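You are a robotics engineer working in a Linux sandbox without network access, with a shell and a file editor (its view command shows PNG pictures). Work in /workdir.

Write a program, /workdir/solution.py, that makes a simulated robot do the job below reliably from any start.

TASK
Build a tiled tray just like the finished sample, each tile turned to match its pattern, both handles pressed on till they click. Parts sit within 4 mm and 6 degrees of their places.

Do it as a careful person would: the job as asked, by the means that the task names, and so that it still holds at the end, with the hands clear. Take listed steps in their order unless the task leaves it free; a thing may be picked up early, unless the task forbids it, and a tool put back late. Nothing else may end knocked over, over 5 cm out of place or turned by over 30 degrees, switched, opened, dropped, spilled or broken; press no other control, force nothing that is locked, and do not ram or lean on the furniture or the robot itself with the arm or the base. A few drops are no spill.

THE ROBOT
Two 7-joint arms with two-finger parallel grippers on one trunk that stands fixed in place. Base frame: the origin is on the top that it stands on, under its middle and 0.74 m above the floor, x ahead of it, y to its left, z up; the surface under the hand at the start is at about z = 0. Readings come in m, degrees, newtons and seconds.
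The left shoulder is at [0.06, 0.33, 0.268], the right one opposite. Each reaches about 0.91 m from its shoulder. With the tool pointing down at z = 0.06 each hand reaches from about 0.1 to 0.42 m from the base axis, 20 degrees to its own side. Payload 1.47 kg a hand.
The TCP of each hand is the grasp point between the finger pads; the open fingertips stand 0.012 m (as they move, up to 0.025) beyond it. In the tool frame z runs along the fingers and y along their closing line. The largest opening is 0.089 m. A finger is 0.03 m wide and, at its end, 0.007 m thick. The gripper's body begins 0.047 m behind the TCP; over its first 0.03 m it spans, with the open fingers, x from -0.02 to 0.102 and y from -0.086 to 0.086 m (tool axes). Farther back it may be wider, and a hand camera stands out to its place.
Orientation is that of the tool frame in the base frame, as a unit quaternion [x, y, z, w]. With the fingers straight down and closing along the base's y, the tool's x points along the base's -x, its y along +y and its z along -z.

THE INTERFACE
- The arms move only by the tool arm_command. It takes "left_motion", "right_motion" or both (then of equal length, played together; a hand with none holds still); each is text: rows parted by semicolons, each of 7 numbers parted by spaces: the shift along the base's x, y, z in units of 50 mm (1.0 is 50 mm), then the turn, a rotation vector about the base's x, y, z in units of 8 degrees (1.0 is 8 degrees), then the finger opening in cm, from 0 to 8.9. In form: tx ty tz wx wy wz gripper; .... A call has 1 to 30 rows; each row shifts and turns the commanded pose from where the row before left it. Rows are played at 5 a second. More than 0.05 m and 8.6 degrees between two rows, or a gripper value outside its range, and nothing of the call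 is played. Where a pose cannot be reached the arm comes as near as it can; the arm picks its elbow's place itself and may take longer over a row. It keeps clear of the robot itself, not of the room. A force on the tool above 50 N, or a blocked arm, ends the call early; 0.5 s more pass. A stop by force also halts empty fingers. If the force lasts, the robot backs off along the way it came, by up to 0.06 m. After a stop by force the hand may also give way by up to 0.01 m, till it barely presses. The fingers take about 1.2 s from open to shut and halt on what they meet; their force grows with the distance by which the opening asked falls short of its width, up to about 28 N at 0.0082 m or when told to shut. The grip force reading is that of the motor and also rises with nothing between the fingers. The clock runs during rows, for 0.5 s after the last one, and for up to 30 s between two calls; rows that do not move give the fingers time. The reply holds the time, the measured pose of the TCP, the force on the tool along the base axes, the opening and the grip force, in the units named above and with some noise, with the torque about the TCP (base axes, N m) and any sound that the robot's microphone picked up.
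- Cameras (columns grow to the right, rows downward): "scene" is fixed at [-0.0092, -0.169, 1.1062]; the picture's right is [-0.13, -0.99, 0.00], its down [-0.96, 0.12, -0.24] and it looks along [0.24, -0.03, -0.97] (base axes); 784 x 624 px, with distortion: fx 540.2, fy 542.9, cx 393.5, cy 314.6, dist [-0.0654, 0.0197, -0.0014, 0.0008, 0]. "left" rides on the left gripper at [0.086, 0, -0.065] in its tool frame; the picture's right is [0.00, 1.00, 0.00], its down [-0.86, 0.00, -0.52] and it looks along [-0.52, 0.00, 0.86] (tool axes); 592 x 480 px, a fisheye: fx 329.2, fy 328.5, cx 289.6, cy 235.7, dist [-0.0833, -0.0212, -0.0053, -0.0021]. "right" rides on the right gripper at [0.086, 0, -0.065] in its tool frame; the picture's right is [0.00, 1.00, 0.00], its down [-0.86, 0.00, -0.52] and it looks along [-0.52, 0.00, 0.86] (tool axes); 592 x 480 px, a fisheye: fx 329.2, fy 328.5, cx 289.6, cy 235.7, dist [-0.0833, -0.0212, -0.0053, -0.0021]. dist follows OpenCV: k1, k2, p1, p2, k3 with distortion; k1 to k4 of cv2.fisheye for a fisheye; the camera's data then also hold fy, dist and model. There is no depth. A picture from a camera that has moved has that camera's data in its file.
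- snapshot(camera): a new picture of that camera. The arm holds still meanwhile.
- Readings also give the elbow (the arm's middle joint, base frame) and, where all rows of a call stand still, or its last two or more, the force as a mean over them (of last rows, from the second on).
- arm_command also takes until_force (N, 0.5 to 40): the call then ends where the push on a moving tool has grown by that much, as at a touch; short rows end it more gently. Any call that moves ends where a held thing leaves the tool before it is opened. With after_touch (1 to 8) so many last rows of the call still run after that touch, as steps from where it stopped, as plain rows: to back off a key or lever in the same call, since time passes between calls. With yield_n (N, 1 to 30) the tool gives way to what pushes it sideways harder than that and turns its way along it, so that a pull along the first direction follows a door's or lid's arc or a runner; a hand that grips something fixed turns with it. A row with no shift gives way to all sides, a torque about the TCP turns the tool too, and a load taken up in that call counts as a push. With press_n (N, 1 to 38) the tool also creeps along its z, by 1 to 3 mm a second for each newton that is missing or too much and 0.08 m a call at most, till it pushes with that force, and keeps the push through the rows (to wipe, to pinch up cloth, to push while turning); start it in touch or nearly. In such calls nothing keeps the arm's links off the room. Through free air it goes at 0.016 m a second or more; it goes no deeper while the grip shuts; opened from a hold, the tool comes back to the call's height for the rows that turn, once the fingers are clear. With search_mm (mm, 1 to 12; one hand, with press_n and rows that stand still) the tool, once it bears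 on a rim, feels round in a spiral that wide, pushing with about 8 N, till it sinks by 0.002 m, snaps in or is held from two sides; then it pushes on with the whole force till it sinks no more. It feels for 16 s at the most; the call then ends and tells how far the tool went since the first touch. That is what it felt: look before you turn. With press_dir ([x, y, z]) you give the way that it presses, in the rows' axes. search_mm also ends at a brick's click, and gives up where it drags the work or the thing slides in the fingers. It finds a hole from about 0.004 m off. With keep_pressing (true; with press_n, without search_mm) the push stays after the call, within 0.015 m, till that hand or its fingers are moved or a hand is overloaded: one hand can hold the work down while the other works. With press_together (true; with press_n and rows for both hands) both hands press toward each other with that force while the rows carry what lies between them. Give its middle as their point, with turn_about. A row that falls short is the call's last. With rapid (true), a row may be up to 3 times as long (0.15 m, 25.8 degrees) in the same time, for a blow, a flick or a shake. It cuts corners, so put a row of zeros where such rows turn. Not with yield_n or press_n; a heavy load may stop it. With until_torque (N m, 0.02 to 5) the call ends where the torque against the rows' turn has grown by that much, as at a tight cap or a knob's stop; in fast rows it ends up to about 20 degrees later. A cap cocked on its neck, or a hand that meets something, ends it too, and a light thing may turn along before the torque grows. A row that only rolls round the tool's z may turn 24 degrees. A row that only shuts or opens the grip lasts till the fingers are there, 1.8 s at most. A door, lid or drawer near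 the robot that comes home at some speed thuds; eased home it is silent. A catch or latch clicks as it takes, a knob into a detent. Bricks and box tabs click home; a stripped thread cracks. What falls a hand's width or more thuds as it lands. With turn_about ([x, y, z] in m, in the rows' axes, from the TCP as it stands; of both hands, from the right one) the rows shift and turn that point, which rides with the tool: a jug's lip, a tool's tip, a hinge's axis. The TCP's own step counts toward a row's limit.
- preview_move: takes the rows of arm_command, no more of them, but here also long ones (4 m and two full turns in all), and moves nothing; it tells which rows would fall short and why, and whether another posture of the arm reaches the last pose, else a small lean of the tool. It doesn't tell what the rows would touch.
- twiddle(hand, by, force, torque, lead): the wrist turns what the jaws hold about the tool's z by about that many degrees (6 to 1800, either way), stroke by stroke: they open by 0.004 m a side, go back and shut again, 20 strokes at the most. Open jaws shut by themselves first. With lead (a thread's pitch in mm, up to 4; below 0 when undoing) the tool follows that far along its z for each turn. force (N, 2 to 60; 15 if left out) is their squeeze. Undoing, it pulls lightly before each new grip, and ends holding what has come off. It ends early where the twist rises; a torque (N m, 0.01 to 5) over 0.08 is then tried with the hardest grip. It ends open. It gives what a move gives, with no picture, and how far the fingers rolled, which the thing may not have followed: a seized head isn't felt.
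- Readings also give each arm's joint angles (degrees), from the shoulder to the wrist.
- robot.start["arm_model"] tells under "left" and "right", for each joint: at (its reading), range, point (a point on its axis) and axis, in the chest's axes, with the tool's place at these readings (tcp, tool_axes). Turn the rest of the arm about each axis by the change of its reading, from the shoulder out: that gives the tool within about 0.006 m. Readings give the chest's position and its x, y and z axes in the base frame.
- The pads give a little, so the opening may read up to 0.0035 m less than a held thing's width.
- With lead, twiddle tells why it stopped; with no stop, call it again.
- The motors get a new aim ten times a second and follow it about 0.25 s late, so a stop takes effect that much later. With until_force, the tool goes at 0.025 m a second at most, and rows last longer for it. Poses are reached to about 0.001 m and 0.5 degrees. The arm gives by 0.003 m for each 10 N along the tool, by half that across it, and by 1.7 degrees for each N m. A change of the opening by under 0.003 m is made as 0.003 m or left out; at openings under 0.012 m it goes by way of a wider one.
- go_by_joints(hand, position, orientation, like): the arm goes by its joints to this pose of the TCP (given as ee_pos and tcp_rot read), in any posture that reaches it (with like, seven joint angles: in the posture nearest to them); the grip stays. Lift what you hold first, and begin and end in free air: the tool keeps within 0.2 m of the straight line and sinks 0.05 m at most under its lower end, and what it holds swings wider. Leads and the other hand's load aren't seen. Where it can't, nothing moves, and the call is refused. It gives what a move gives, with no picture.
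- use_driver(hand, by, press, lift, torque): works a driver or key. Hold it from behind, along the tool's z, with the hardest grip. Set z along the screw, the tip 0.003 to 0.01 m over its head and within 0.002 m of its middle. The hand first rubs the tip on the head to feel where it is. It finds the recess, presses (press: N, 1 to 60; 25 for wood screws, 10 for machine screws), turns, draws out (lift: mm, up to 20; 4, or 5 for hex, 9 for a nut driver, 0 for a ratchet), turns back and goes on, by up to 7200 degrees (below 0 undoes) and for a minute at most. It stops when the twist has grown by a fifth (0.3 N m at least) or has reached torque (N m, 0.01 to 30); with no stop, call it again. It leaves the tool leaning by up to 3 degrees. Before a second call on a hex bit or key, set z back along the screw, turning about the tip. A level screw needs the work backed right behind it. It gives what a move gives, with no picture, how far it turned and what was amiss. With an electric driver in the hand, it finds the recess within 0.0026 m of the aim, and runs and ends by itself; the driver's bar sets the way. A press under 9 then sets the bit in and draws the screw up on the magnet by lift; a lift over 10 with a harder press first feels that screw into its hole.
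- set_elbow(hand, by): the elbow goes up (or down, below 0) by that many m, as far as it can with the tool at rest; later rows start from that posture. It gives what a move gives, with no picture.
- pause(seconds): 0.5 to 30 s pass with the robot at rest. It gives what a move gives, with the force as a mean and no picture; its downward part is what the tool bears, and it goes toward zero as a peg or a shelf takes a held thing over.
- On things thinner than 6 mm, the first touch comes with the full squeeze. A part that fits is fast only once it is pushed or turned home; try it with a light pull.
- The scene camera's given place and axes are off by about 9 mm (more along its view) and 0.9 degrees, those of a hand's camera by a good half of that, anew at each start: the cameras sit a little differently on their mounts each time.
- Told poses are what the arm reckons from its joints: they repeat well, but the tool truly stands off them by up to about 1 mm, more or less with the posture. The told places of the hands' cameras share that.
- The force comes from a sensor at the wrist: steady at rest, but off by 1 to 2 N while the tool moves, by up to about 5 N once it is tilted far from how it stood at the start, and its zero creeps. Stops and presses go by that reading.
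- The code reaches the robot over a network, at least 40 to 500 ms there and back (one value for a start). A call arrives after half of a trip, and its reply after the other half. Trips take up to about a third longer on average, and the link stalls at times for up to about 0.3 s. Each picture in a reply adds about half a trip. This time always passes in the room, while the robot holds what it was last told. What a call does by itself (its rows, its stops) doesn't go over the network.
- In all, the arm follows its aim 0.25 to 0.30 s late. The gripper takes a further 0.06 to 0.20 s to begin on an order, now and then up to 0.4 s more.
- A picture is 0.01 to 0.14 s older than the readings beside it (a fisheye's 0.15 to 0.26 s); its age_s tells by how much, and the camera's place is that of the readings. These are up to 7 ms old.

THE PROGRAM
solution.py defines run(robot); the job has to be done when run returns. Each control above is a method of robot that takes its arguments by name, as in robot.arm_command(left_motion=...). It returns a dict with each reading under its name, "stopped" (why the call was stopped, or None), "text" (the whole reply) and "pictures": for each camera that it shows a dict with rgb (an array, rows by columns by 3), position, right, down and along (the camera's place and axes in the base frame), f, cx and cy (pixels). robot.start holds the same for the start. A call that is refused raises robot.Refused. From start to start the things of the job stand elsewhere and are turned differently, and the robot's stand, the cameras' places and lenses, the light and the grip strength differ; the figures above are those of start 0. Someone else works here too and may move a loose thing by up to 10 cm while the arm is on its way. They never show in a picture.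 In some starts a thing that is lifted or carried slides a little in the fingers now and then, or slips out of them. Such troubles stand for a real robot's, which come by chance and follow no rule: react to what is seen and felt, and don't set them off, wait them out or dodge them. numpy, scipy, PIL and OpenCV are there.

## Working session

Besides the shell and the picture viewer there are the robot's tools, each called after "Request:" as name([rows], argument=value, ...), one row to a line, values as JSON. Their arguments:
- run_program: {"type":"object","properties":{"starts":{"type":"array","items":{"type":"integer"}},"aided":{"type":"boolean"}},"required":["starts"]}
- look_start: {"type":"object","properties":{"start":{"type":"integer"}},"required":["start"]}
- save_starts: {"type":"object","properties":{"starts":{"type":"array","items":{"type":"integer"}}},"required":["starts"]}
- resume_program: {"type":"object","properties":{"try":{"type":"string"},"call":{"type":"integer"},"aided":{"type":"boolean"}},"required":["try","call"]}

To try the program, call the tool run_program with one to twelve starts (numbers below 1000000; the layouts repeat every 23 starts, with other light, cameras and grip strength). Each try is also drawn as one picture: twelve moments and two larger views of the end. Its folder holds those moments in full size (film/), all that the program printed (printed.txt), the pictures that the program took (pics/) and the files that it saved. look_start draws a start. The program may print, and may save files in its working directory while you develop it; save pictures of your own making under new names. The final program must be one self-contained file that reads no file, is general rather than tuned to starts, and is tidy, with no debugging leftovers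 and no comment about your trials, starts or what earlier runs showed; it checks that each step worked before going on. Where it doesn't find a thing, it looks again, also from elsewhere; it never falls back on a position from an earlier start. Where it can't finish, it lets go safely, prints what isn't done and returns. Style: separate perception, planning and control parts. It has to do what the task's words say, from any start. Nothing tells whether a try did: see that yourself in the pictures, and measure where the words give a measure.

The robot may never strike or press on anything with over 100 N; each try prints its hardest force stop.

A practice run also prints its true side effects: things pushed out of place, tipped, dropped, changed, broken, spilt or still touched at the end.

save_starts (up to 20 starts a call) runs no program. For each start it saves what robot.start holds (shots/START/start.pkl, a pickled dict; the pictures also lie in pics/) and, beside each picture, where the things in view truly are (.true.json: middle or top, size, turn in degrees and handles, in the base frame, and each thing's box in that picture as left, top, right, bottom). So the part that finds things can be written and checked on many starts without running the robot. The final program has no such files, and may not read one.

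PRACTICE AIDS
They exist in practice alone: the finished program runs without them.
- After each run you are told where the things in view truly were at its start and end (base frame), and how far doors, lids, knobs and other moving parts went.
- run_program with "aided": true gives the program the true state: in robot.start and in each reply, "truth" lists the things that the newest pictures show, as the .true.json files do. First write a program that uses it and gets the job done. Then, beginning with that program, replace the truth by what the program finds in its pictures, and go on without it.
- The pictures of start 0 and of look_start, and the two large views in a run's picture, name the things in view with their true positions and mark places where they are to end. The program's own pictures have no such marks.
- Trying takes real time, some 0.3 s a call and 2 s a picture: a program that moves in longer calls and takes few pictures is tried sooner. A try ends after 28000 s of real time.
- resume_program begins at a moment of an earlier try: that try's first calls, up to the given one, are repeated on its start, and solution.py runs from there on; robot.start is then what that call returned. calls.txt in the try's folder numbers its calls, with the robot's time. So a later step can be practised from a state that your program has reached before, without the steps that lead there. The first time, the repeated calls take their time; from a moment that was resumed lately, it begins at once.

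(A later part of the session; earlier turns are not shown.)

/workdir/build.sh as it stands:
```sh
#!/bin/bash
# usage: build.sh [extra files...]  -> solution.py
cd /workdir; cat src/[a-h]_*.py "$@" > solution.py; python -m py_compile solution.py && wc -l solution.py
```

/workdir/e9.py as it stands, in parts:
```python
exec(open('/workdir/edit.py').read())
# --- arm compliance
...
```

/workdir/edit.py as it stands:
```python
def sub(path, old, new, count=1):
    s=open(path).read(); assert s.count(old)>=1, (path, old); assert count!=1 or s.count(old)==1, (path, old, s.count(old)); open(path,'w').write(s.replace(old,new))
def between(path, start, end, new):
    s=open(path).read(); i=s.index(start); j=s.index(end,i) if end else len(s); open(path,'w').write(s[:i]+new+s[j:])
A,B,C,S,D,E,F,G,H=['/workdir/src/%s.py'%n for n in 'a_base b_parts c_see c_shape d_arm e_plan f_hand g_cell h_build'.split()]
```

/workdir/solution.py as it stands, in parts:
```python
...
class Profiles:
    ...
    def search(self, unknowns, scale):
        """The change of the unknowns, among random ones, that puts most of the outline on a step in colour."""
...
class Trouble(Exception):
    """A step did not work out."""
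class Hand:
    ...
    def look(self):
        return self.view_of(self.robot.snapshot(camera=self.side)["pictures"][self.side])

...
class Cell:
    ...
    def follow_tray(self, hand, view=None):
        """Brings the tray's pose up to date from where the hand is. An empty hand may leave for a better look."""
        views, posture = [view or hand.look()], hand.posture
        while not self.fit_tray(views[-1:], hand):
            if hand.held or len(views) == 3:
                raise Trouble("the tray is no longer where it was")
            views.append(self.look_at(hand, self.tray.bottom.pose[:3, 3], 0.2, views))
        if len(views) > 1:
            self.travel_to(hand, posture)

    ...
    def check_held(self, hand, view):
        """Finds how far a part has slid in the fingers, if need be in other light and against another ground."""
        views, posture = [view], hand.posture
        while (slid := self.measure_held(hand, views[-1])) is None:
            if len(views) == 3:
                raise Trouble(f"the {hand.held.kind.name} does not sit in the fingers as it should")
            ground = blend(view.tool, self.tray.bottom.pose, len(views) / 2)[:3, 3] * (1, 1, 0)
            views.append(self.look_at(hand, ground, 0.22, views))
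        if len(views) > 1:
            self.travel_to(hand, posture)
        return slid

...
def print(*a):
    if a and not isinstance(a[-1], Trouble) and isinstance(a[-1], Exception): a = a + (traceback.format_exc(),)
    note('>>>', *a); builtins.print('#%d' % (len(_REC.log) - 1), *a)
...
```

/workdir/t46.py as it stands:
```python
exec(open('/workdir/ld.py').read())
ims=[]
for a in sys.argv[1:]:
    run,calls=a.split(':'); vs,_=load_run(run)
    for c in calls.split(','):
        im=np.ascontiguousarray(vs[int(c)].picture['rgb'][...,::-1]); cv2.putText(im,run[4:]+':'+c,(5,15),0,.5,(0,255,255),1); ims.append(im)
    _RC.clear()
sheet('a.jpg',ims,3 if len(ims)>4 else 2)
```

View /workdir/view/a.jpg

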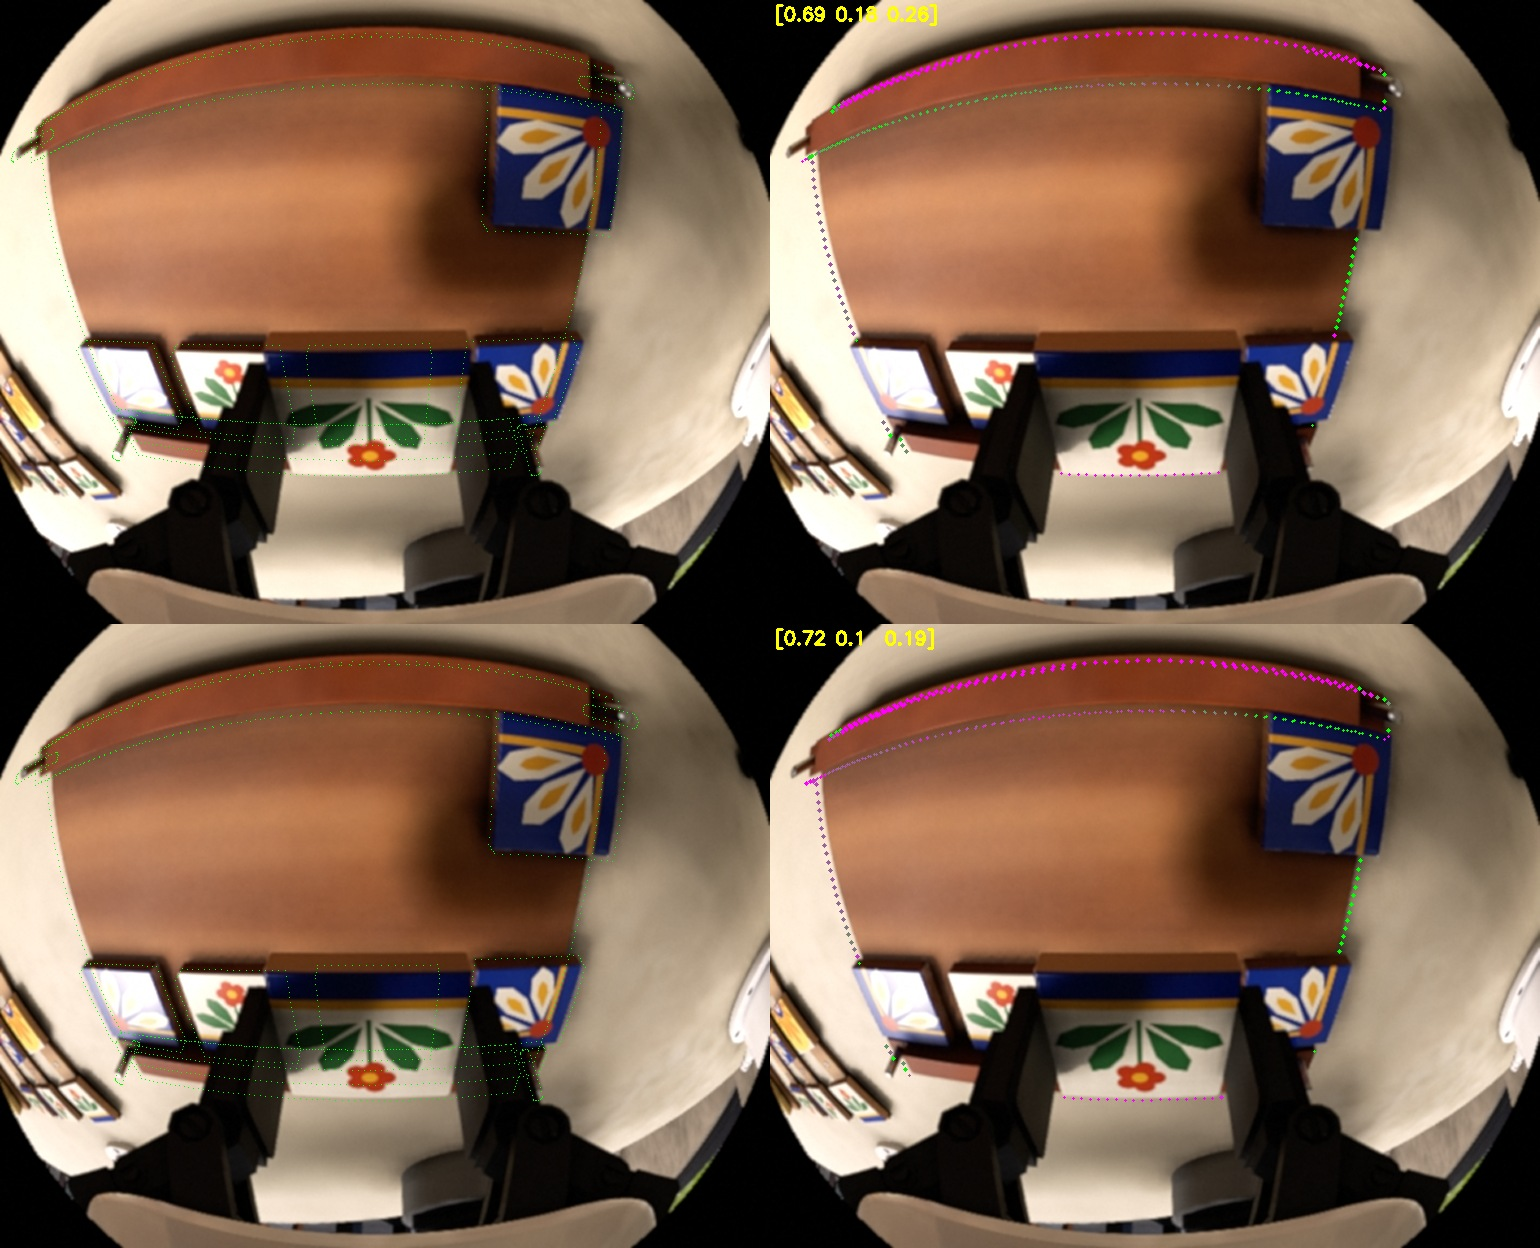

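```bash
cd /workdir; cat src/c_see.py src/c_shape.py
```

```text
# ======================================================================================
# Perception: pictures, tiles and the cameras' mounts
# ======================================================================================

NOMINAL_MOUNT = shift(.08625, 0, -.0647) @ turn(Y, -31.13 * DEG) @ turn(Z, 90 * DEG)
TILE_GRID = grid(np.arange(100) - 49.5, np.arange(100) - 49.5) * 0.5 * MM
BRIGHTNESS_AND_HUE = np.float32([[.33, .33, .33], [.7, -.7, 0], [.4, .4, -.8]]).T


class Camera:
    """What is learnt of a hand's camera: how it sits on the tool, and the colour in which it shows the bench."""

    def __init__(self):
        self.mount = NOMINAL_MOUNT
        self.white = np.ones(3, np.float32)
        self.calibrated = False


class View:
    """A picture of a hand's fisheye camera, with the pose of the tool when it was taken."""

    def __init__(self, picture, camera, position, opening):
        self.picture, self.camera, self.focal = picture, camera, picture["f"]
        self.rgb = picture["rgb"].astype(np.float32) / 255
        axes = Rotation.from_matrix(np.array([picture["right"], picture["down"], picture["along"]]).T).as_matrix()
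        self.tool = shift(*position)
        self.tool[:3, :3] = axes @ NOMINAL_MOUNT[:3, :3].T
        self.gripper = Part(gripper_kind(opening), self.tool)

    @property
    def eye(self):
        return (self.tool @ self.camera.mount)[:3, 3]

    def project(self, points, mount=None):
        local = apply(inverse(self.tool @ (self.camera.mount if mount is None else mount)), points)
        radius = norm(local[..., :2]) + 1e-12
        angle = np.minimum(np.arctan2(radius, local[..., 2]), 1.2)
        scale = angle * np.polyval([*self.picture["dist"][::-1], 1], angle ** 2) / radius
        lens = self.picture
        return local[..., :2] * scale[..., None] * (lens["f"], lens["fy"]) + (lens["cx"], lens["cy"])

    def colours_at(self, pixels):
        """Colours at a 2-D array of pixels, relative to the bench's colour."""
        rgb = cv2.remap(self.rgb, np.float32(pixels), None, cv2.INTER_LINEAR, borderMode=cv2.BORDER_REPLICATE)
        return rgb / self.camera.white

    def colours(self, points):
        return self.colours_at(self.project(points))

    def sees(self, points, others=()):
        """Whether points lie in the picture, hidden neither by the gripper nor by other parts."""
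        pixels = self.project(points)
        height, width = self.rgb.shape[:2]
        seen = ((pixels > 4) & (pixels < (width - 5, height - 5))).all(-1)
        seen &= norm(pixels - (self.picture["cx"], self.picture["cy"])) < 0.87 * self.focal
        for part in (self.gripper, *others):
            if seen.any():
                seen[seen] = ~hidden_by(part, self.eye, points[seen])
        return seen


def hidden_by(part, eye, points):
    eye, points = apply(inverse(part.pose), eye), apply(inverse(part.pose), points)
    low, high = np.minimum(points.min(0), eye), np.maximum(points.max(0), eye)
    hidden = np.zeros(len(points), bool)
    for solid in part.kind.solids:
        if (solid.corners.min(0) < high).all() and (solid.corners.max(0) > low).all():
            hidden |= solid.hides(eye, points)
    return hidden


class Doubt:
    """How far a pose may be off: standard deviations along and about the axes of a frame."""

    def __init__(self, shifts_mm, turns_degrees, frame=None):
        self.spread = np.r_[np.array(shifts_mm) * MM, np.array(turns_degrees) * DEG]
        self.frame = frame

    def frame_for(self, part):
        return flat_pose(*part.pose[:3, 3], yaw_of(part.pose)) if self.frame is None else self.frame

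    def motions(self, frame, points):
        """How points move for each of the six unknowns, taken in standard deviations: [n, 6, 3]."""
        axes = frame[:3, :3].T
        turns = np.cross(axes, (points - frame[:3, 3])[:, None])
        return np.concatenate([np.broadcast_to(axes, turns.shape), turns], 1) * self.spread[:, None]

    def change(self, frame, unknowns):
        step = unknowns * self.spread
        return frame @ pose(step[:3], step[3:]) @ inverse(frame)


def flat_doubt(shift_mm, turn_degrees):
    """For a thing that lies level at a known height."""
    return Doubt((shift_mm, shift_mm, 0.4), (0.1, 0.1, turn_degrees))


def tile_evidence(view, tile, doubt, frame, blur, others):
    """Normal equations for the move that fits a tile's pattern to a picture, and how well it matches; None if hidden.

    Glare and shadows change the pattern's contrast from spot to spot, so only fine detail is compared, and locally.
    """
    points = apply(tile.pose, TILE_GRID)
    seen = np.kron(view.sees(points[2::4, 2::4], others), np.ones((4, 4), np.uint8))
    seen = np.float32(cv2.erode(seen, np.ones((5, 5)), borderValue=0, iterations=2)[::2, ::2, None])
    if seen.mean() < 0.35 or (view.eye - tile.pose[:3, 3]) @ tile.pose[:3, 2] < 0:
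        return None
    spread = np.hypot(0.9 * norm(view.eye - tile.pose[:3, 3]) / view.focal / (0.5 * MM), blur)
    face = cv2.GaussianBlur(tile.kind.face, (0, 0), spread, borderType=cv2.BORDER_REPLICATE)
    shown = cv2.GaussianBlur(view.colours(points), (0, 0), blur, borderType=cv2.BORDER_REPLICATE)

    def around(values, reach):
        sums = cv2.GaussianBlur(np.float32(np.dstack([values * seen, seen])), (0, 0), reach, borderType=cv2.BORDER_CONSTANT)
        return sums[..., :-1] / (sums[..., -1:] + 1e-6)

    def detail(values):
        return (values - around(values, 1 + 0.8 * spread)) * seen

    def product(a, b):
        return around(dot(a, b)[..., None], 3 + spread)

    expected, shown = detail(face[::2, ::2]), detail(shown[::2, ::2])
    tint = np.linalg.lstsq(expected.reshape(-1, 3), shown.reshape(-1, 3), rcond=None)[0]
    tinted = expected @ tint
    contrast = np.maximum(product(tinted, shown) / (product(tinted, tinted) + 1e-6), 0.05)
    rest = shown - contrast * tinted
    noise = product(rest, rest)
    slopes = np.stack([g[::2, ::2] @ tint * contrast for g in np.gradient(face, 0.5 * MM, axis=(0, 1))], 2)
    points = points[::2, ::2].reshape(-1, 3)
    motions, sight = doubt.motions(frame, points) @ tile.pose[:3, :3], (points - view.eye) @ tile.pose[:3, :3]
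    slides = motions[..., :2] - motions[..., 2:] * (sight[:, :2] / sight[:, 2:])[:, None]
    effects = np.moveaxis(detail(-(slides @ slopes.reshape(-1, 2, 3)).reshape(50, 50, 18)).reshape(50, 50, 6, 3), 2, 0)
    weighted = (effects / (25 * noise + 2 * noise.mean() + 1e-6)).reshape(6, -1)
    expected, shown = expected @ BRIGHTNESS_AND_HUE, shown @ BRIGHTNESS_AND_HUE
    energy = product(expected, expected) * seen
    likeness = product(shown, expected) / np.sqrt((product(shown, shown) + 1e-5) * (energy + 1e-6))
    return weighted @ effects.reshape(6, -1).T, weighted @ rest.ravel(), np.average(likeness, weights=energy)


def fit_tile(views, tile, doubt, others=()):
    """Moves a tile till its pattern matches the nearest pictures of it. Gives the tile and how well it matches."""
    frame, moved, unknowns, middle = doubt.frame_for(tile), tile, np.zeros(6), tile.pose[:3, 3]
    views = sorted(views, key=lambda view: norm(view.eye - middle) + (not view.sees(middle[None], others)[0]))[:4]
    for blur in (6, 4, 2.5, 1.5, 1.2, 1.2):
        evidence = list(filter(None, (tile_evidence(view, moved, doubt, frame, blur, others) for view in views)))
        if not evidence:
            return tile, 0.0
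        firmness, pulls, matches = zip(*evidence)
        unknowns += np.linalg.solve(sum(firmness) + np.eye(6), sum(pulls) - unknowns)
        moved = Part(tile.kind, doubt.change(frame, unknowns) @ tile.pose)
    return moved, max(matches)


def tile_guesses(view, centre, reach):
    """Tiles whose pattern roughly shows within reach of a point, at that point's height; the likeliest first."""
    step = 2.5 * MM
    count = int((reach + 0.03) / step)
    fine = (np.arange(-2 * count, 2 * count) + 0.5) * step / 2
    faces = [(kind, quarter, np.ascontiguousarray(np.rot90(cv2.resize(kind.face[5:-5, 5:-5], (18, 18),
              interpolation=cv2.INTER_AREA), quarter))) for kind in TILES for quarter in range(4)]
    guesses = []
    for yaw in np.arange(0, 90, 11.25) * DEG:
        frame = flat_pose(*centre, yaw)
        plane = view.colours(apply(frame, grid(fine, fine)))
        plane = cv2.resize(plane, None, fx=0.5, fy=0.5, interpolation=cv2.INTER_AREA)
        scores = np.array([cv2.matchTemplate(plane, face, cv2.TM_CCOEFF_NORMED) for _, _, face in faces])
        best = scores.max(0)
        for i, j in np.argwhere((best > 0.45) & (best == cv2.dilate(best, np.ones((9, 9))))):
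            kind, quarter, _ = faces[scores[:, i, j].argmax()]
            place = frame @ flat_pose((i + 9 - count) * step, (j + 9 - count) * step, 0, quarter * np.pi / 2)
            if norm(place[:3, 3] - centre) < reach:
                guesses.append((best[i, j], Part(kind, place)))
    return apart([tile for _, tile in sorted(guesses, key=lambda guess: -guess[0])], 0.015)


def apart(parts, distance):
    """The parts that keep a distance from all kept before them."""
    kept = []
    for part in parts:
        if all(norm(part.pose[:2, 3] - other.pose[:2, 3]) > distance for other in kept):
            kept.append(part)
    return kept


GOOD_TILE_MATCH = 0.75


def find_tiles(view, centre, reach):
    """The tiles that lie level within reach of a point, at that point's height."""
    fits = [fit_tile([view], guess, flat_doubt(5, 10)) for guess in tile_guesses(view, centre, reach)]
    return apart([tile for tile, match in sorted(fits, key=lambda fit: -fit[1]) if match > GOOD_TILE_MATCH], 0.04)


def calibrate(camera, views, centre):
    """Finds the mount for which the tiles about a point lie in the same places in all views. Tells whether it is sure."""
    sightings = []
    for view in views:
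        sightings += [(view, tile) for tile in find_tiles(view, centre, 0.2)]
    for _ in range(2):
        if len(sightings) < 12:
            return False
        tiles = apart([tile for _, tile in sightings], 0.04)
        places = np.array([tile.pose[:3, 3] for tile in tiles])
        owners = [norm(places - tile.pose[:3, 3]).argmin() for _, tile in sightings]
        pixels = [view.project(tile.pose[:3, 3]) for view, tile in sightings]

        def mount_of(unknowns):
            return NOMINAL_MOUNT @ pose(unknowns[:3], unknowns[3:6])

        def misses(unknowns):
            mount = mount_of(unknowns)
            points = np.c_[unknowns[7:].reshape(-1, 2), np.full(len(tiles), TILE_ON_RACK + unknowns[6])]
            seen = {view: view.project(points, mount) for view in views}
            errors = [seen[view][owner] - pixel for (view, _), owner, pixel in zip(sightings, owners, pixels)]
            return np.r_[np.ravel(errors), unknowns[:7] / np.array([.02, .02, .02, .04, .04, .04, .001])]

        found = least_squares(misses, np.r_[np.zeros(7), places[:, :2].ravel()], x_scale=MM, loss="soft_l1", f_scale=0.4)
        camera.mount = mount_of(found.x)
        errors = norm(found.fun[:-7].reshape(-1, 2))
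        places[:, :2], places[:, 2] = found.x[7:].reshape(-1, 2), TILE_ON_RACK
        fits = [(view, *fit_tile([view], Part(tile.kind, flat_pose(*places[owner], yaw_of(tile.pose))), flat_doubt(2, 3)))
                for (view, tile), owner, error in zip(sightings, owners, errors) if error < 3]
        sightings = [(view, tile) for view, tile, match in fits if match > GOOD_TILE_MATCH]
    turn_doubt = 0.5 * np.sqrt(np.diag(np.linalg.pinv(found.jac.T @ found.jac))[3:6].max())
    return len(sightings) >= 12 and np.median(errors) < 0.8 and turn_doubt < 0.1 * DEG


def bench_colour(views):
    """The commonest bright colour of the bench's top."""
    samples = []
    for view in views:
        points = grid(np.arange(0.1, 0.72, 0.01), view.eye[1] + np.arange(-0.3, 0.3, 0.01))
        samples.append((view.colours(points) * view.camera.white)[view.sees(points)])
    samples = np.vstack(samples)
    return np.median(samples[samples.sum(1) > np.quantile(samples.sum(1), 0.45)], axis=0)


# ======================================================================================
# Perception: wooden parts and handles, by their outlines
# ======================================================================================

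def colour_level(colour, rgb):
    """Rises by about 1 from the bench into a part of that colour, and is above 0 only within one."""
    redness = np.log((rgb[..., 0] + 0.03) / (rgb[..., 1] + 0.03))
    if colour == "black":
        return np.minimum(np.log(0.36 / (rgb.max(-1) + 0.03)) / 0.6, (0.45 - redness) / 0.12)
    if colour == "buff":
        yellowness = np.log((rgb[..., 1] + 0.03) / (rgb[..., 2] + 0.03))
        return np.minimum(0.12 - abs(redness - 0.22), 0.5 - yellowness) / 0.12
    return np.minimum((redness - (0.3 if colour == "dark wood" else 0.12)) / 0.16, 2.2)


def outline_points(view, part, fellows, others):
    """Points on a part's outline that a view shows against something unlike it; its fellows move with it.

    Gives them with their outward normals, with whether the bare bench shows beside them, and with whether
    it would show on both sides if the part and its fellows were not there.
    """
    eye = apply(inverse(part.pose), view.eye)
    edges, normals = (np.concatenate(found) for found in zip(*(solid.outline(eye) for solid in part.kind.plain)))
    spans = norm(unit(edges[:, 0] - eye) - unit(edges[:, 1] - eye)) * view.focal
    counts = np.ceil((spans - 2.5) / 6).astype(int)
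    shares = np.array([(step + 0.5) / count for count in counts for step in range(count)])[:, None]
    edges, normals = np.repeat(edges, counts, 0), np.repeat(normals, counts, 0) @ part.pose[:3, :3].T
    points = apply(part.pose, edges[:, 0] + shares * (edges[:, 1] - edges[:, 0]))
    beside, within = (points + normals * pixels * norm(points - view.eye)[:, None] / view.focal for pixels in (2.5, -3))
    ground, under = (view.eye + (spots - view.eye) * (view.eye[2] + 3 * MM) / np.maximum(view.eye[2] - spots[:, 2:], 0.01)
                     for spots in (beside, within))
    rest = [other for other in fellows + others if other is not part]
    keep = view.sees(beside, rest) & view.sees(ground, [part] + [o for o in rest if o.kind.colour == part.kind.colour])
    on_bench = view.sees(ground[keep], rest)
    return points[keep], normals[keep], on_bench, on_bench & view.sees(under[keep], others)


class Profiles:
    """The pictures across the expected outlines of some parts, from inside to outside.

    Offsets count in pixels, or in strides of a given length where the pixels are finer.
    """

    def __init__(self, views, parts, others, doubt, frame, reach, stride):
        self.offsets = np.arange(-2 * reach - 9, 2 * reach + 10) / 2
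        outlines = [(view, part, *outline_points(view, part, parts, others)) for view in views for part in parts]
        rows = [self._sample(*outline, doubt, frame, stride) for outline in outlines if len(outline[2])]
        self.count = sum(len(row[0]) for row in rows)
        if rows:
            self.effects, self.steps, self.slopes, self.noise, self.weights = (np.concatenate(column) for column in zip(*rows))

    def _sample(self, view, part, points, normals, on_bench, telling, doubt, frame, stride):
        pixels = view.project(points)
        along = unit(view.project(points + 0.1 * MM * np.cross(normals, unit(points - view.eye))) - pixels)
        across = along[:, ::-1] * (1, -1)
        gain = dot(view.project(points + 0.1 * MM * normals) - pixels, across) / (0.1 * MM)
        strides = np.sign(gain) * np.maximum(abs(gain) * stride, 1)
        across, gain = across * strides[:, None], gain / strides
        lines = pixels[:, None] + self.offsets[:, None] * across[:, None]
        rgb = np.mean([view.colours_at(lines + aside * along[:, None]) for aside in (-1.2, 0, 1.2)], 0)
        level = colour_level(part.kind.colour, rgb)
        if part.kind in (*RAILS, UPTURNED):     # with a sheen on it or in shade, either may look like light wood
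            level[on_bench] = colour_level("light wood", rgb)[on_bench]
        inside, outside = np.roll(level, 4, 1), np.roll(level, -4, 1)
        steps = np.clip(inside - outside, 0, 1) * np.clip(1 + 2 * np.maximum(inside, np.roll(level, 9, 1)), 0, 1)
        steps[:, :9] = steps[:, -4:] = 0
        effects = dot(doubt.motions(frame, points), normals[:, None]) * gain[:, None]
        noise = np.where(normals[:, 2] < -0.05, 2.0, 0.5)   # an edge that faces downward borders on its own shadow
        return effects, steps, norm(np.gradient(rgb ** 2.2, axis=1)), noise, np.where(telling, 1, 0.15)

    def search(self, unknowns, scale):
        """The change of the unknowns, among random ones, that puts most of the outline on a step in colour."""
        tries = np.random.default_rng(0).normal(size=(2500, 6)) * scale * np.linspace(0, 1.6, 2500)[:, None] ** 0.5
        blur = 0.5 + 0.15 * scale * np.sqrt(np.mean(np.sum(self.effects ** 2, 1)))
        steps = cv2.GaussianBlur(self.steps * np.clip(self.slopes / 0.1, 0.1, 1), (0, 1), 2 * blur).ravel()
        width = len(self.offsets)
        columns = np.clip(np.round(2 * tries @ self.effects.T) + width // 2, 0, width - 1).astype(int)
        support = steps[columns + np.arange(self.count) * width] @ self.leverage().sum(1)
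        return tries[np.argmax(support * (1 - 0.01 * np.sum((tries + unknowns) ** 2, 1)))]

    def leverage(self):
        """Each point's share in fixing each of the unknowns that matter."""
        squares = self.effects ** 2
        squares = squares[:, squares.max(0) > 0.15 * np.median(np.sort(squares.max(0))[-3:])] * self.weights[:, None]
        return squares / squares.sum(0)

    def refine(self, unknowns):
        """The change of the unknowns that puts the outline on the sharpest edges nearby."""
        evidence = self.slopes * self.steps * np.exp(-(self.offsets / 3) ** 2)
        rows, peak = np.arange(self.count), np.clip(evidence.argmax(1), 1, len(self.offsets) - 2)
        before, top, after = (self.slopes[rows, peak + k] for k in (-1, 0, 1))
        found = self.offsets[peak] + np.clip((after - before) / (4 * np.maximum(2 * top - before - after, 1e-6)), -.4, .4)
        trust, change = self.weights * self.steps[rows, peak] * np.minimum(top / 0.06, 1) / self.noise ** 2 / 4, np.zeros(6)
        for scale in (4, 2, 1, 1):
            weights = trust / (1 + ((found - self.effects @ change) / (scale * self.noise)) ** 2)
            weighted = self.effects.T * weights
            change = np.linalg.solve(weighted @ self.effects + np.eye(6), weighted @ found - unknowns)
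        return change

    def match(self):
        """The share of the outline that lies on a step in colour, for the unknown that is worst supported."""
        hits = self.steps[:, abs(self.offsets) <= 1].max(1)
        return (hits @ self.leverage()).min()


def fit_outlines(views, parts, doubt, others=()):
    """Moves some parts as one till their outlines match the pictures. Gives the change and how well they match."""
    frame, coarse = doubt.frame_for(parts[0]), 0.7 * MM
    others = [other for other in others if other not in parts]

    def fit(searches):
        unknowns = np.zeros(6)
        for scale, stride in [(scale, coarse) for scale in searches] + [(0, coarse), (0, 0), (0, 0), (None, coarse)]:
            change = doubt.change(frame, unknowns)
            moved = [Part(part.kind, change @ part.pose) for part in parts]
            profiles = Profiles(views, moved, others, doubt, frame, int(50 * (scale or 0)) + 3, stride)
            if profiles.count < 15:
                return np.eye(4), 0.0
            if scale is None:
                return change, profiles.match()
            unknowns += profiles.search(unknowns, scale) if scale else profiles.refine(unknowns)

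    near = fit(())
    if near[1] > 0.88:
        return near
    far = fit((1, 0.7, 0.25))
    return far if far[1] > near[1] + 0.03 else near


def footprint_guesses(views, model, area, others, count):
    """Where a resting part's footprint stands out in its colour, within an area of the bench; the likeliest first."""
    step, half = 3 * MM, 52
    points = grid(*(np.arange(low - half * step, high + half * step, step) for low, high in area.T), model.pose[2, 3])
    shown, seen = 0, 0.2
    for view in views:
        ground = (view.eye + (points - view.eye) * view.eye[2] / (view.eye[2] - model.pose[2, 3]))[..., :2]
        sees = cv2.resize(np.float32(view.sees(points[1::3, 1::3], others)), points.shape[1::-1])
        sees *= ((ground > area[0]) & (ground < area[1])).all(-1)
        shown = shown + sees * np.clip(0.3 + colour_level(model.kind.colour, view.colours(points)), 0, 1)
        seen = seen + sees
    shown = np.float32(shown / seen)
    models, scores = [Part(model.kind, turn(Z, yaw) @ model.pose) for yaw in np.arange(0, 360, 4) * DEG], []
    for turned in models:
        inside = np.zeros((2 * half + 1, 2 * half + 1), np.float32)
        for solid in turned.kind.plain:
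            hull = cv2.convexHull(np.int32((apply(turned.pose, solid.corners)[:, 1::-1] / step + half) * 16))
            cv2.fillConvexPoly(inside, hull, 1, shift=4)
        inside = cv2.erode(inside, np.ones((2, 2)))
        around = cv2.dilate(inside, np.ones((9, 9))) - cv2.dilate(inside, np.ones((5, 5)))
        scores.append(cv2.matchTemplate(shown, inside / inside.sum() - around / around.sum(), cv2.TM_CCORR))
    scores, points = np.array(scores), points[half:-half, half:-half]
    best = scores.max(0)
    peaks = np.argwhere((best > 0.2) & (best == cv2.dilate(best, np.ones((7, 7)))))
    return apart([Part(model.kind, shift(*points[i, j, :2]) @ models[scores[:, i, j].argmax()].pose)
                  for i, j in sorted(peaks, key=lambda peak: -best[tuple(peak)])[:20 * count]], 0.015)[:count]


# ======================================================================================
# Perception: any loose part
# ======================================================================================

ANY_LIE = Doubt((3, 3, 3), (4, 2.5, 2))


def rolls_of(kind):
    """The turns about its length in which a part can rest, the usual ones first."""
    return np.array((0, 95, -95) if kind is HANDLE else (0, 90, -90, 180) if kind in RAILS else (0,)) * DEG


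def good_match(kind):
    return {"glaze": GOOD_TILE_MATCH, "black": 0.6}.get(kind.colour, 0.7)


def fit_part(views, part, doubt, others):
    """Moves a part till it matches the pictures. Gives a new part and how well it matches."""
    others = [other for other in others if other is not part]
    if part.kind in TILES:
        return fit_tile(views, part, doubt, others)
    change, match = fit_outlines(views, [part], doubt, others)
    return Part(part.kind, change @ part.pose), match


def core_of(part):
    """Points that fill a part, but for its skin."""
    return np.vstack([apply(part.pose @ solid.frame, list(itertools.product(
        *(np.linspace(3 * MM - half, half - 3 * MM, int(half / 0.007) + 2) for half in solid.half)))) for solid in part.kind.plain])


def levels_under(part, others):
    """The heights of the level tops that a part may rest on without tipping."""
    spots, levels = core_of(part) * (1, 1, 0), [0.0]
    for other in (other for other in others if other.kind in (RACK, BOARD, *TILES)):
        top = apply(other.pose, other.kind.plain[0].corners)[:, 2].max()
        borne = np.float32(spots[box_gaps(spots + top * Z, *boxes_of([other])).min(-1) < 3 * MM, :2] / MM)
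        if len(borne) and cv2.pointPolygonTest(cv2.convexHull(borne), tuple(part.pose[:2, 3] / MM), True) > -20:
            levels.append(top)
    return levels


def meet(part, others):
    """Whether a part would take up room that others have. It may reach a little into the fixtures' rough bounds."""
    rough = [other for other in others if other.kind is FIXTURES]
    exact = [other for other in others if other not in rough]
    return any(box_gaps(core_of(part), *boxes_of(group, pins=False)).min() < -depth for group, depth in ((exact, 0), (rough, 0.012)) if group)


def fit_loose(views, part, others):
    """Fits a part in any lie, but takes it to rest flat where that suits the pictures as well."""
    others = [other for other in others if other is not part]
    free, match = fit_part(views, part, ANY_LIE, others)
    level = flat_pose(*free.pose[:3, 3], yaw_of(free.pose))
    flat = min((Part(part.kind, level @ turn(X, roll)).resting(height)
                for roll in rolls_of(part.kind) for height in levels_under(free, others)),
               key=lambda model: np.ptp(model.corners() - free.corners(), axis=0).max()
               + gap_between(model.pose, free.pose)[0] + meet(model, others))
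    if abs(flat.corners() - free.corners()).max() < 10 * MM and (part.kind not in TILES or tilt_of(free.pose) < 6 * DEG):
        flat, flat_match = fit_part(views, flat, flat_doubt(2, 1.5), others)
        if flat_match > match - 0.1:
            return flat, flat_match
    return free, match


def find_shapes(views, kind, wanted, area, others):
    """Up to so many parts without a pattern. Unusual lies are tried only if some are still missing."""
    found, rolls = [], rolls_of(kind)
    usual = rolls[:2 if kind is HANDLE else 1]
    for tried, height, surety in ((usual, 0, 0.17), (rolls, 0, 0.05), (rolls, 8 * MM, 0.05), (rolls, 0.02, 0.05)):
        if len(found) == wanted:
            break
        around, models = others + found, [Part(kind, turn(X, roll)).resting(height) for roll in tried]
        fits = [fit_loose(views, guess, around) if height else fit_part(views, guess, flat_doubt(4, 2.5), around)
                for model in models for guess in footprint_guesses(views, model, area, around, 3 * wanted + 4)]
        for part, match in sorted(fits, key=lambda fit: -fit[1]):
            if match > good_match(kind) + surety and len(found) < wanted and not meet(part, others + found):
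                found.append(part)
    return found


def all_tiles(views, others):
    """The twelve tiles or as many as the pictures show, wherever they lie."""
    fits, tiles = [], []
    for view in views:
        for guess in tile_guesses(view, np.append(view.eye[:2], TILE_ON_RACK), 0.3):
            if all(norm(guess.pose[:2, 3] - tile.pose[:2, 3]) > 0.02 for tile, match in fits if match > 0.87):
                rough, match = fit_tile([view], guess, Doubt((5, 5, 4), (3, 3, 10)), others)
                fits += [fit_loose(views, rough, others)] if match > GOOD_TILE_MATCH else []
        tiles = apart([tile for tile, match in sorted(fits, key=lambda fit: -fit[1]) if match > GOOD_TILE_MATCH], 0.03)
        if len(tiles) >= 12:
            break
    return tiles


def rack_middle(tiles):
    """The y of the middle one of the rack's three slats, from the tiles on them."""
    ys = np.array([tile.pose[1, 3] for tile in tiles])
    slats = np.round((ys - np.median(ys)) / 0.085)
    return np.median(ys - 0.085 * slats)
```

```bash
cd /workdir; grep -B4 "fit_tray" runs/023_start90/trace.txt | grep "fit_tray\|go_\| arm " | sed 's/ F\[.*//' | awk '/fit_tray/{print last " || " $0} !/fit_tray/{last=$0}' | sed 's/  */ /g; s/fit_outlines <fit_tray//' | cut -c1-170 | head -60; grep calibrate runs/023_start90/trace.txt
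```

```text
 #41 t90 go_ r p[241.7 134.6 93.3] q[ 55 16 14 121 -6 44 42] ||  m0.96 moved [-0.25 -0.43 -0.61] -0.09
 #67 t132 arm r p[241.2 135.2 92.6] q[ 54 17 15 120 -6 44 42] ||  m0.92 moved [-0.64 -0.32 -0.76] 0.13
 #70 t135 go_ r p[232.3 129.3 93.7] q[ 55 15 15 122 -6 43 42] ||  m0.92 moved [-0.51 -1.04 -1.49] -0.07
 #78 t150 go_ r p[274.2 -23.3 150.7] q[ 50 -12 5 144 1 49 -6] ||  m1.00 moved [ 0.51 -0.56 -0.5 ] -0.73
 #91 t168 arm r p[337.3 -14.1 94. ] q[ 32 3 17 138 -1 39 -17] ||  m1.00 moved [-1.14 1.67 -0.21] 0.12
 #108 t196 arm r p[336.5 -14.7 93.6] q[ 31 3 18 138 -2 39 -17] ||  m0.95 moved [-0.75 -0.48 -0.18] -0.17
 #108 t196 arm r p[336.5 -14.7 93.6] q[ 31 3 18 138 -2 39 -17] ||  m0.97 moved [ 2.71 -1.63 -0.87] 0.52
 #156 t283 arm l p[201. -59.1 86.3] q[ 38 4 32 140 -3 37 49] ||  m0.88 moved [ 0.23 2.12 -0.46] -0.25
 #167 t298 go_ l p[222.5 -18.5 86.7] q[ 77 -2 -12 146 -1 36 42] ||  m1.00 moved [-1.76 -1.47 -1.45] -0.17
 #174 t306 arm l p[222.2 -18.3 86.6] q[ 70 -2 -5 146 -1 36 42] ||  m1.00 moved [-1.43 -0.57 -1.62] -0.04
 #184 t319 go_ l p[244.9 38. 85.9] q[ 67 -9 -10 153 -2 36 36] ||  m1.00 moved [-0.83 -0.66 -0.72] -0.44
 #191 t328 arm l p[244.6 38.2 85.6] q[ 66 -9 -9 153 -2 36 36] ||  m1.00 moved [ 0.11 0.2 -0.64] 0.40
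 #202 t344 go_ l p[263.3 79.8 87.5] q[ 40 -14 12 157 4 36 24] ||  m1.00 moved [ 0.37 0.82 -0.25] -0.00
 #209 t353 arm l p[263.6 79.6 86.8] q[ 39 -14 12 157 4 36 24] ||  m1.00 moved [ 0.04 -0.41 -0.26] -0.02
 #218 t366 go_ l p[ 294.6 -104. 88.7] q[ 46 16 16 122 -7 43 -137] ||  m1.00 moved [-0.79 0.62 -0.4 ] -0.28
 #225 t374 arm l p[ 293.9 -103.1 87. ] q[ 45 16 17 123 -7 42 -137] ||  m1.00 moved [-0.49 0.95 -0.74] 0.16
 #236 t390 go_ l p[259.2 -37.4 86.5] q[ 19 5 42 138 -5 38 41] ||  m0.54 moved [ 0.29 -4.87 -0.76] 0.24
 #265 t434 go_ r p[ 228.7 -130.6 254.9] q[ 36 -34 4 141 12 84 -144] ||  m0.98 moved [0.17 0.66 1.07] 0.36
 #276 t475 go_ l p[259.6 -36.6 88.1] q[ 18 5 44 138 -6 38 42] ||  m0.55 moved [ 1.04 -3.29 -0.56] 0.13
 #304 t520 go_ r p[205.7 -88.6 254.5] q[ 45 -28 16 136 0 83 149] ||  m0.96 moved [ 0.29 -0.07 0.81] -0.14
 #315 t564 go_ l p[259.8 -36.9 89. ] q[ 17 5 44 139 -5 38 41] ||  m0.55 moved [ 0.13 -3.59 -0.48] 0.07
 #343 t606 go_ r p[194.9 -95. 254.7] q[ 50 -30 13 138 -1 84 150] ||  m0.92 moved [-0.21 -0.45 1.06] 0.13
 #354 t649 go_ l p[259.4 -37. 88.6] q[ 17 5 44 139 -5 38 42] ||  m0.58 moved [ 0.84 -2.36 -0.65] 0.16
 #382 t694 go_ r p[192.3 -91.8 254.4] q[ 44 -30 18 138 1 84 149] ||  m0.96 moved [-0.22 0.37 0.69] 0.05
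 #393 t739 go_ l p[260.7 -35.9 88.6] q[ 16 5 45 138 -6 38 42] ||  m0.55 moved [ 1.43 -3.26 -0.4 ] -0.08
 #421 t781 go_ r p[ 211.5 -104.2 254.5] q[ 39 -31 20 138 1 84 144] ||  m0.95 moved [ 1.25 -0.09 0.25] 0.13
 #432 t827 go_ l p[261.3 -36.9 88.6] q[ 27 4 35 138 -4 38 41] ||  m0.85 moved [-0.49 -2.83 -0.83] -0.34
 #439 t837 arm l p[262.2 -37.1 88.1] q[ 27 4 34 138 -4 38 41] ||  m0.53 moved [-0. 0.34 -0.59] 0.48
 #441 t839 go_ l p[268.6 -30.4 132.7] q[ 54 -2 6 137 0 46 120] ||  m0.98 moved [ 0.88 3.21 -1.5 ] 0.14
 #451 t854 go_ l p[274.8 27. 88.3] q[ 18 4 34 136 5 52 24] ||  m0.98 moved [-0.95 -2.49 -0.99] -0.02
 #458 t864 arm l p[273.9 28.2 88.1] q[ 21 4 30 137 6 52 24] ||  m1.00 moved [-0.69 0.14 -0.59] -0.18
 #467 t876 go_ l p[304. 60.8 87.9] q[ 47 -6 1 150 0 36 24] ||  m0.89 moved [ 0.98 -0.14 -0.17] 0.22
 #474 t885 arm l p[304.2 61.5 88.1] q[ 45 -6 2 150 0 36 24] ||  m0.92 moved [ 0.27 1.27 -0.73] -0.28
 #479 t893 go_ r p[240. -98.6 89.5] q[ 43 -21 11 163 6 38 -18] ||  m1.00 moved [0.1 1.71 1.21] 0.19
 #494 t920 go_ l p[265. -87.8 91.6] q[ 65 6 1 138 -21 27 -120] ||  m0.66 moved [-2.5 -0.4 -0.49] -0.24
 #500 t927 arm l p[265.5 -87.6 91.8] q[ 62 6 4 137 -21 27 -120] ||  m0.93 moved [ 0.95 -0.84 -0.29] -0.05
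 #500 t927 arm l p[265.5 -87.6 91.8] q[ 62 6 4 137 -21 27 -120] ||  m0.72 moved [ 1.05 -3.21 -0.3 ] 0.09
 #515 t947 arm l p[259.8 -36.8 88. ] q[ 75 4 -14 139 1 38 37] ||  m0.92 moved [ 0.43 0.54 -0.52] 0.08
 #524 t960 go_ l p[287. 18.6 88.2] q[ 44 -2 10 146 1 36 30] ||  m0.91 moved [ 0.51 0.9 -0.24] 0.13
 #530 t966 arm l p[287. 19. 86.7] q[ 43 -2 11 145 1 37 30] ||  m0.93 moved [ 0.09 0.12 -1.04] -0.12
 #540 t981 go_ l p[328. 51.5 88.4] q[ 116 -20 -74 152 -54 30 -116] ||  m0.69 moved [-4.82 1.28 -0.37] -0.14
 #546 t990 arm l p[327.9 52. 87.7] q[ 103 -13 -60 154 -41 24 -124] ||  m0.84 moved [ 1.09 1.12 -0.02] 0.06
 #551 t1001 go_ r p[275.7 -26.1 141.8] q[ 50 -11 4 144 1 47 -36] ||  m0.78 moved [ 2.53 -0.59 1.11] 0.05
 #554 t1006 go_ r p[315. 58.5 90.3] q[ 68 11 -12 128 3 41 -102] ||  m0.76 moved [-0.62 -1.29 0.28] 0.17
 #560 t1016 go_ r p[355.3 40. 90.6] q[ 63 12 -12 127 4 41 -108] ||  m1.00 moved [1.53 1.21 0.23] -0.06
 #566 t1025 go_ r p[315.9 59.2 90. ] q[ 69 11 -12 128 4 41 -102] ||  m0.95 moved [-1.92 -0.08 0.86] 0.03
 #573 t1036 go_ r p[295.3 -10.3 143.2] q[ 55 -7 -2 140 0 47 -126] ||  m1.00 moved [ 0.84 -2.23 1.47] -0.11
 #576 t1040 go_ r p[356.7 39. 91.2] q[ 61 12 -10 126 3 42 -108] ||  m1.00 moved [ 1.64 2.76 -0. ] -0.04
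 #583 t1049 go_ r p[297.2 -9.6 141.4] q[ 58 -7 -4 140 -1 47 -126] ||  m0.99 moved [-3.07 -3.35 0.68] 0.21
 #586 t1053 go_ r p[355.3 38. 90.4] q[ 62 12 -10 127 3 41 -107] ||  m1.00 moved [2.83 2.57 0.27] -0.06
 #593 t1063 go_ r p[296.6 -10.5 141.6] q[ 59 -7 -5 140 -1 47 -126] ||  m0.97 moved [-3.33 -2.46 0.54] 0.07
 #605 t1082 arm r p[312.2 56.4 100.2] q[ 52 9 5 129 -1 42 -99] ||  m0.95 moved [1.12 3.04 0.78] -0.08
 #624 t1115 arm r p[311.9 55.5 100.6] q[ 48 9 9 129 -2 42 -99] ||  m1.00 moved [-0.64 -1.51 0.55] -0.03
 #627 t1118 go_ r p[294. -10.9 142.3] q[ 55 -7 -1 140 0 47 -126] ||  m1.00 moved [0.86 1.28 1.28] 0.09
 #630 t1126 go_ r p[200.1 -60.4 91.1] q[ 55 -18 9 161 4 38 83] ||  m1.00 moved [ 1.8 -0.63 0.47] -0.10
 #636 t1135 go_ r p[243.9 -78.9 90.3] q[ 53 -16 0 160 1 37 77] ||  m0.90 moved [1.4 0.64 1.15] 0.16
 #642 t1144 go_ r p[244.7 -78.2 90.8] q[ 53 -16 0 159 0 37 77] ||  m0.95 moved [-1.5 1.06 0.87] 0.23
 #649 t1155 go_ r p[234.6 -33.8 133.9] q[ 57 -25 6 162 -11 30 42] ||  m0.97 moved [-0.33 -0.77 0.69] -0.28
 #661 t1174 arm r p[242.9 -77.6 101.6] q[ 48 -19 7 159 4 40 75] ||  m0.94 moved [ 1.01 -0.49 0.37] 0.06
 #682 t1209 arm r p[242.9 -78.4 101.2] q[ 46 -18 9 159 5 40 74] ||  m0.99 moved [ 0.06 -0.51 0.52] 0.01
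       calibrate <calibrate True [-3.01 -2.05 -2.66] [-5.59  7.1   3.69]
       calibrate <calibrate True [ 1.94 -0.72  4.32] [-12.5    0.92   9.86]
```

```bash
cd /workdir; python t46.py 023_start73:78,493; sed -n '/#81 /,/#108 /p' runs/023_start73/trace.txt | grep -v "go_ r\|snap\|tile" | cut -c1-170
```

```text
   #81 t159 arm r p[ 333.9 -229.9   44.9] q[ 18 -11   2 165   1  26  12] F[-0.7, -0.1, 0.5] w28.1/0 {'until_force': 3} stopped in row 2 (right hand): TOUCH 
       feel <come_down [-0.2   0.44 13.12] [0.08 0.24 0.  ]
>>> Setback: the fingers do not get all the way down
RECOVER 
   #82 t160 arm r p[ 334.  -229.9   44.8] q[ 18 -11   2 165   1  26  12] F[-0.5, 0.1, -0.1] w32.0/0   
   #83 t161 arm r p[ 333.7 -229.9   89.7] q[ 18 -21   2 163   2  38  12] F[-0.1, 0.2, -0.2] w32.0/0   
   #84 t162 arm r p[ 334.  -229.8   89.7] q[ 18 -21   2 163   2  38  12] F[-0.1, 0.1, 0.1] w88.9/0   
       fit_outlines <fit_tray m0.99 moved [ 0.67  0.14 -0.33] 0.08
       take_stock <g missing []
          rack [  0.   298.19   0.  ] y0.00 t0.0
          tray bottom [301.44 -29.34   7.67] y54.80 t0.0
          long rail [232.44  19.36  17.59] y54.83 t0.0
          loose long rail [ 372.34 -197.03   10.12] y8.28 t0.0
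          loose short rail [ 397.42 -342.12    9.91] y4.12 t0.0
          loose short rail [ 289.98 -291.34    9.89] y177.29 t0.0
          loose handle [ 319.24 -400.97   40.  ] y171.46 t0.0
          loose handle [ 440.52 -534.97    5.89] y-5.91 t95.0
FILL long rail [  0.  -84.5] cpu 69
PICK right long rail [ 372.34 -197.03   10.12] y8.28 t0.0 cost 1.2 tilt 0 roll 0 along -26 open 28
   #106 t217 arm r p[ 243.6 -217.3  254.4] q[  20  -46   -1  149   11   86 -132] F[-0.3, -0.2, 0.1] w27.7/0   
```

View /workdir/view/a.jpg

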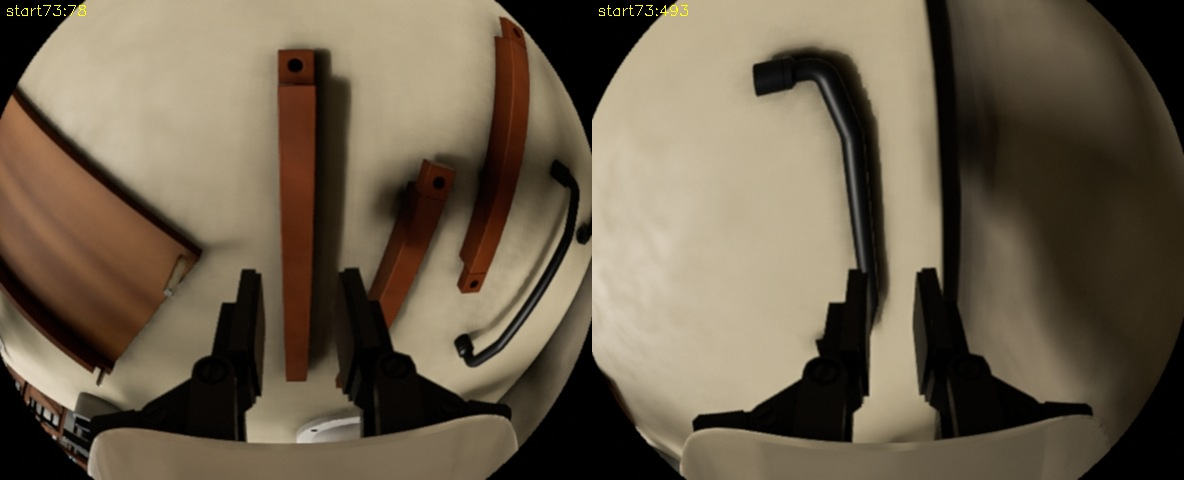

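```bash
cd /workdir; cat > e10.py <<'E'
exec(open('/workdir/edit.py').read())
sub(G,'''from where the hand is. An empty hand may leave for a better look."""''','''from where the hand is or, failing that, from higher up and other sides."""''')
sub(G,'''            if hand.held or len(views) == 3:
                raise Trouble("the tray is no longer where it was")''','''            if len(views) == 3:
                raise Trouble("the tray is no longer where it was")''')
E
python e10.py; ./build.sh; python -m pyflakes solution.py 2>&1 | head; python - <<'E'
import ast,re,collections
src=open('/workdir/solution.py').read(); t=ast.parse(src)
names=collections.Counter(re.findall(r'[A-Za-z_]\w*',src))
for n in ast.walk(t):
    if isinstance(n,(ast.FunctionDef,ast.ClassDef)) and names[n.name]<2: print('unused',n.name)
    if isinstance(n,ast.Name) and isinstance(n.ctx,ast.Store) and names[n.id]<2: print('unused var',n.id,n.lineno)
    if isinstance(n,ast.Attribute) and isinstance(n.ctx,ast.Store) and names[n.attr]<2: print('unused attr',n.attr)
print(max(map(len,src.split('\n'))), [i+1 for i,l in enumerate(src.split('\n')) if len(l)>135])
print([l.strip() for l in src.split('\n') if re.search(r'\bopen\(|pickle|truth|debug|TODO|start \d|trial',l)])
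E
grep -n "^# =\+$" -A1 solution.py | grep "# [A-Z]"; grep -n -B3 "^# ====" solution.py | sed -n 1,60p | cut -c1-80 | head -70
```

```text
2463 solution.py
python3.13: No module named pyflakes
unused run
142 [769, 1847, 1876, 1997, 2083, 2347]
[]
18-# Geometry
196-# The parts, the finished tray, the gripper and the bench
330-# Perception: pictures, tiles and the cameras' mounts
567-# Perception: wooden parts and handles, by their outlines
724-# Perception: any loose part
826-# Planning: the arms and the room they move in
1128-# Planning: the tray, the grips and free places
1492-# Control: one hand
1645-# Control: both hands at the bench, and keeping track of what lies on it
1911-# Control: the steps of the job
14-from scipy.sparse.csgraph import dijkstra
15-from scipy.spatial.transform import Rotation
16-
17:# ===========================================================================
18-# Geometry
19:# ===========================================================================
--
192-    return norm(np.maximum(beyond, 0)) + np.minimum(beyond.max(-1), 0)
193-
194-
195:# ==========================================================================
196-# The parts, the finished tray, the gripper and the bench
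197:# ==========================================================================
--
326-PEDESTALS = Kind("arm bases and mast", "", [rod((x, y, 0), (x, y, height), d
327-    (60, 330, 330, 100), (60, -330, 330, 100), (0, 0, 110, 100))])
328-
329:# ==========================================================================
330-# Perception: pictures, tiles and the cameras' mounts
331:# ==========================================================================
--
563-    return np.median(samples[samples.sum(1) > np.quantile(samples.sum(1), 0.
564-
565-
566:# ==========================================================================
567-# Perception: wooden parts and handles, by their outlines
568:# ==========================================================================
--
720-                  for i, j in sorted(peaks, key=lambda peak: -best[tuple(pea
721-
722-
723:# ==========================================================================
724-# Perception: any loose part
725:# ==========================================================================
--
822-    return np.median(ys - 0.085 * slats)
823-
824-
825:# ==========================================================================
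826-# Planning: the arms and the room they move in
827:# ==========================================================================
--
1124-    return options
1125-
1126-
1127:# =========================================================================
1128-# Planning: the tray, the grips and free places
1129:# =========================================================================
--
1488-    return best
1489-
1490-
1491:# =========================================================================
1492-# Control: one hand
1493:# =========================================================================
--
1641-        return part
1642-
1643-
1644:# =========================================================================
```

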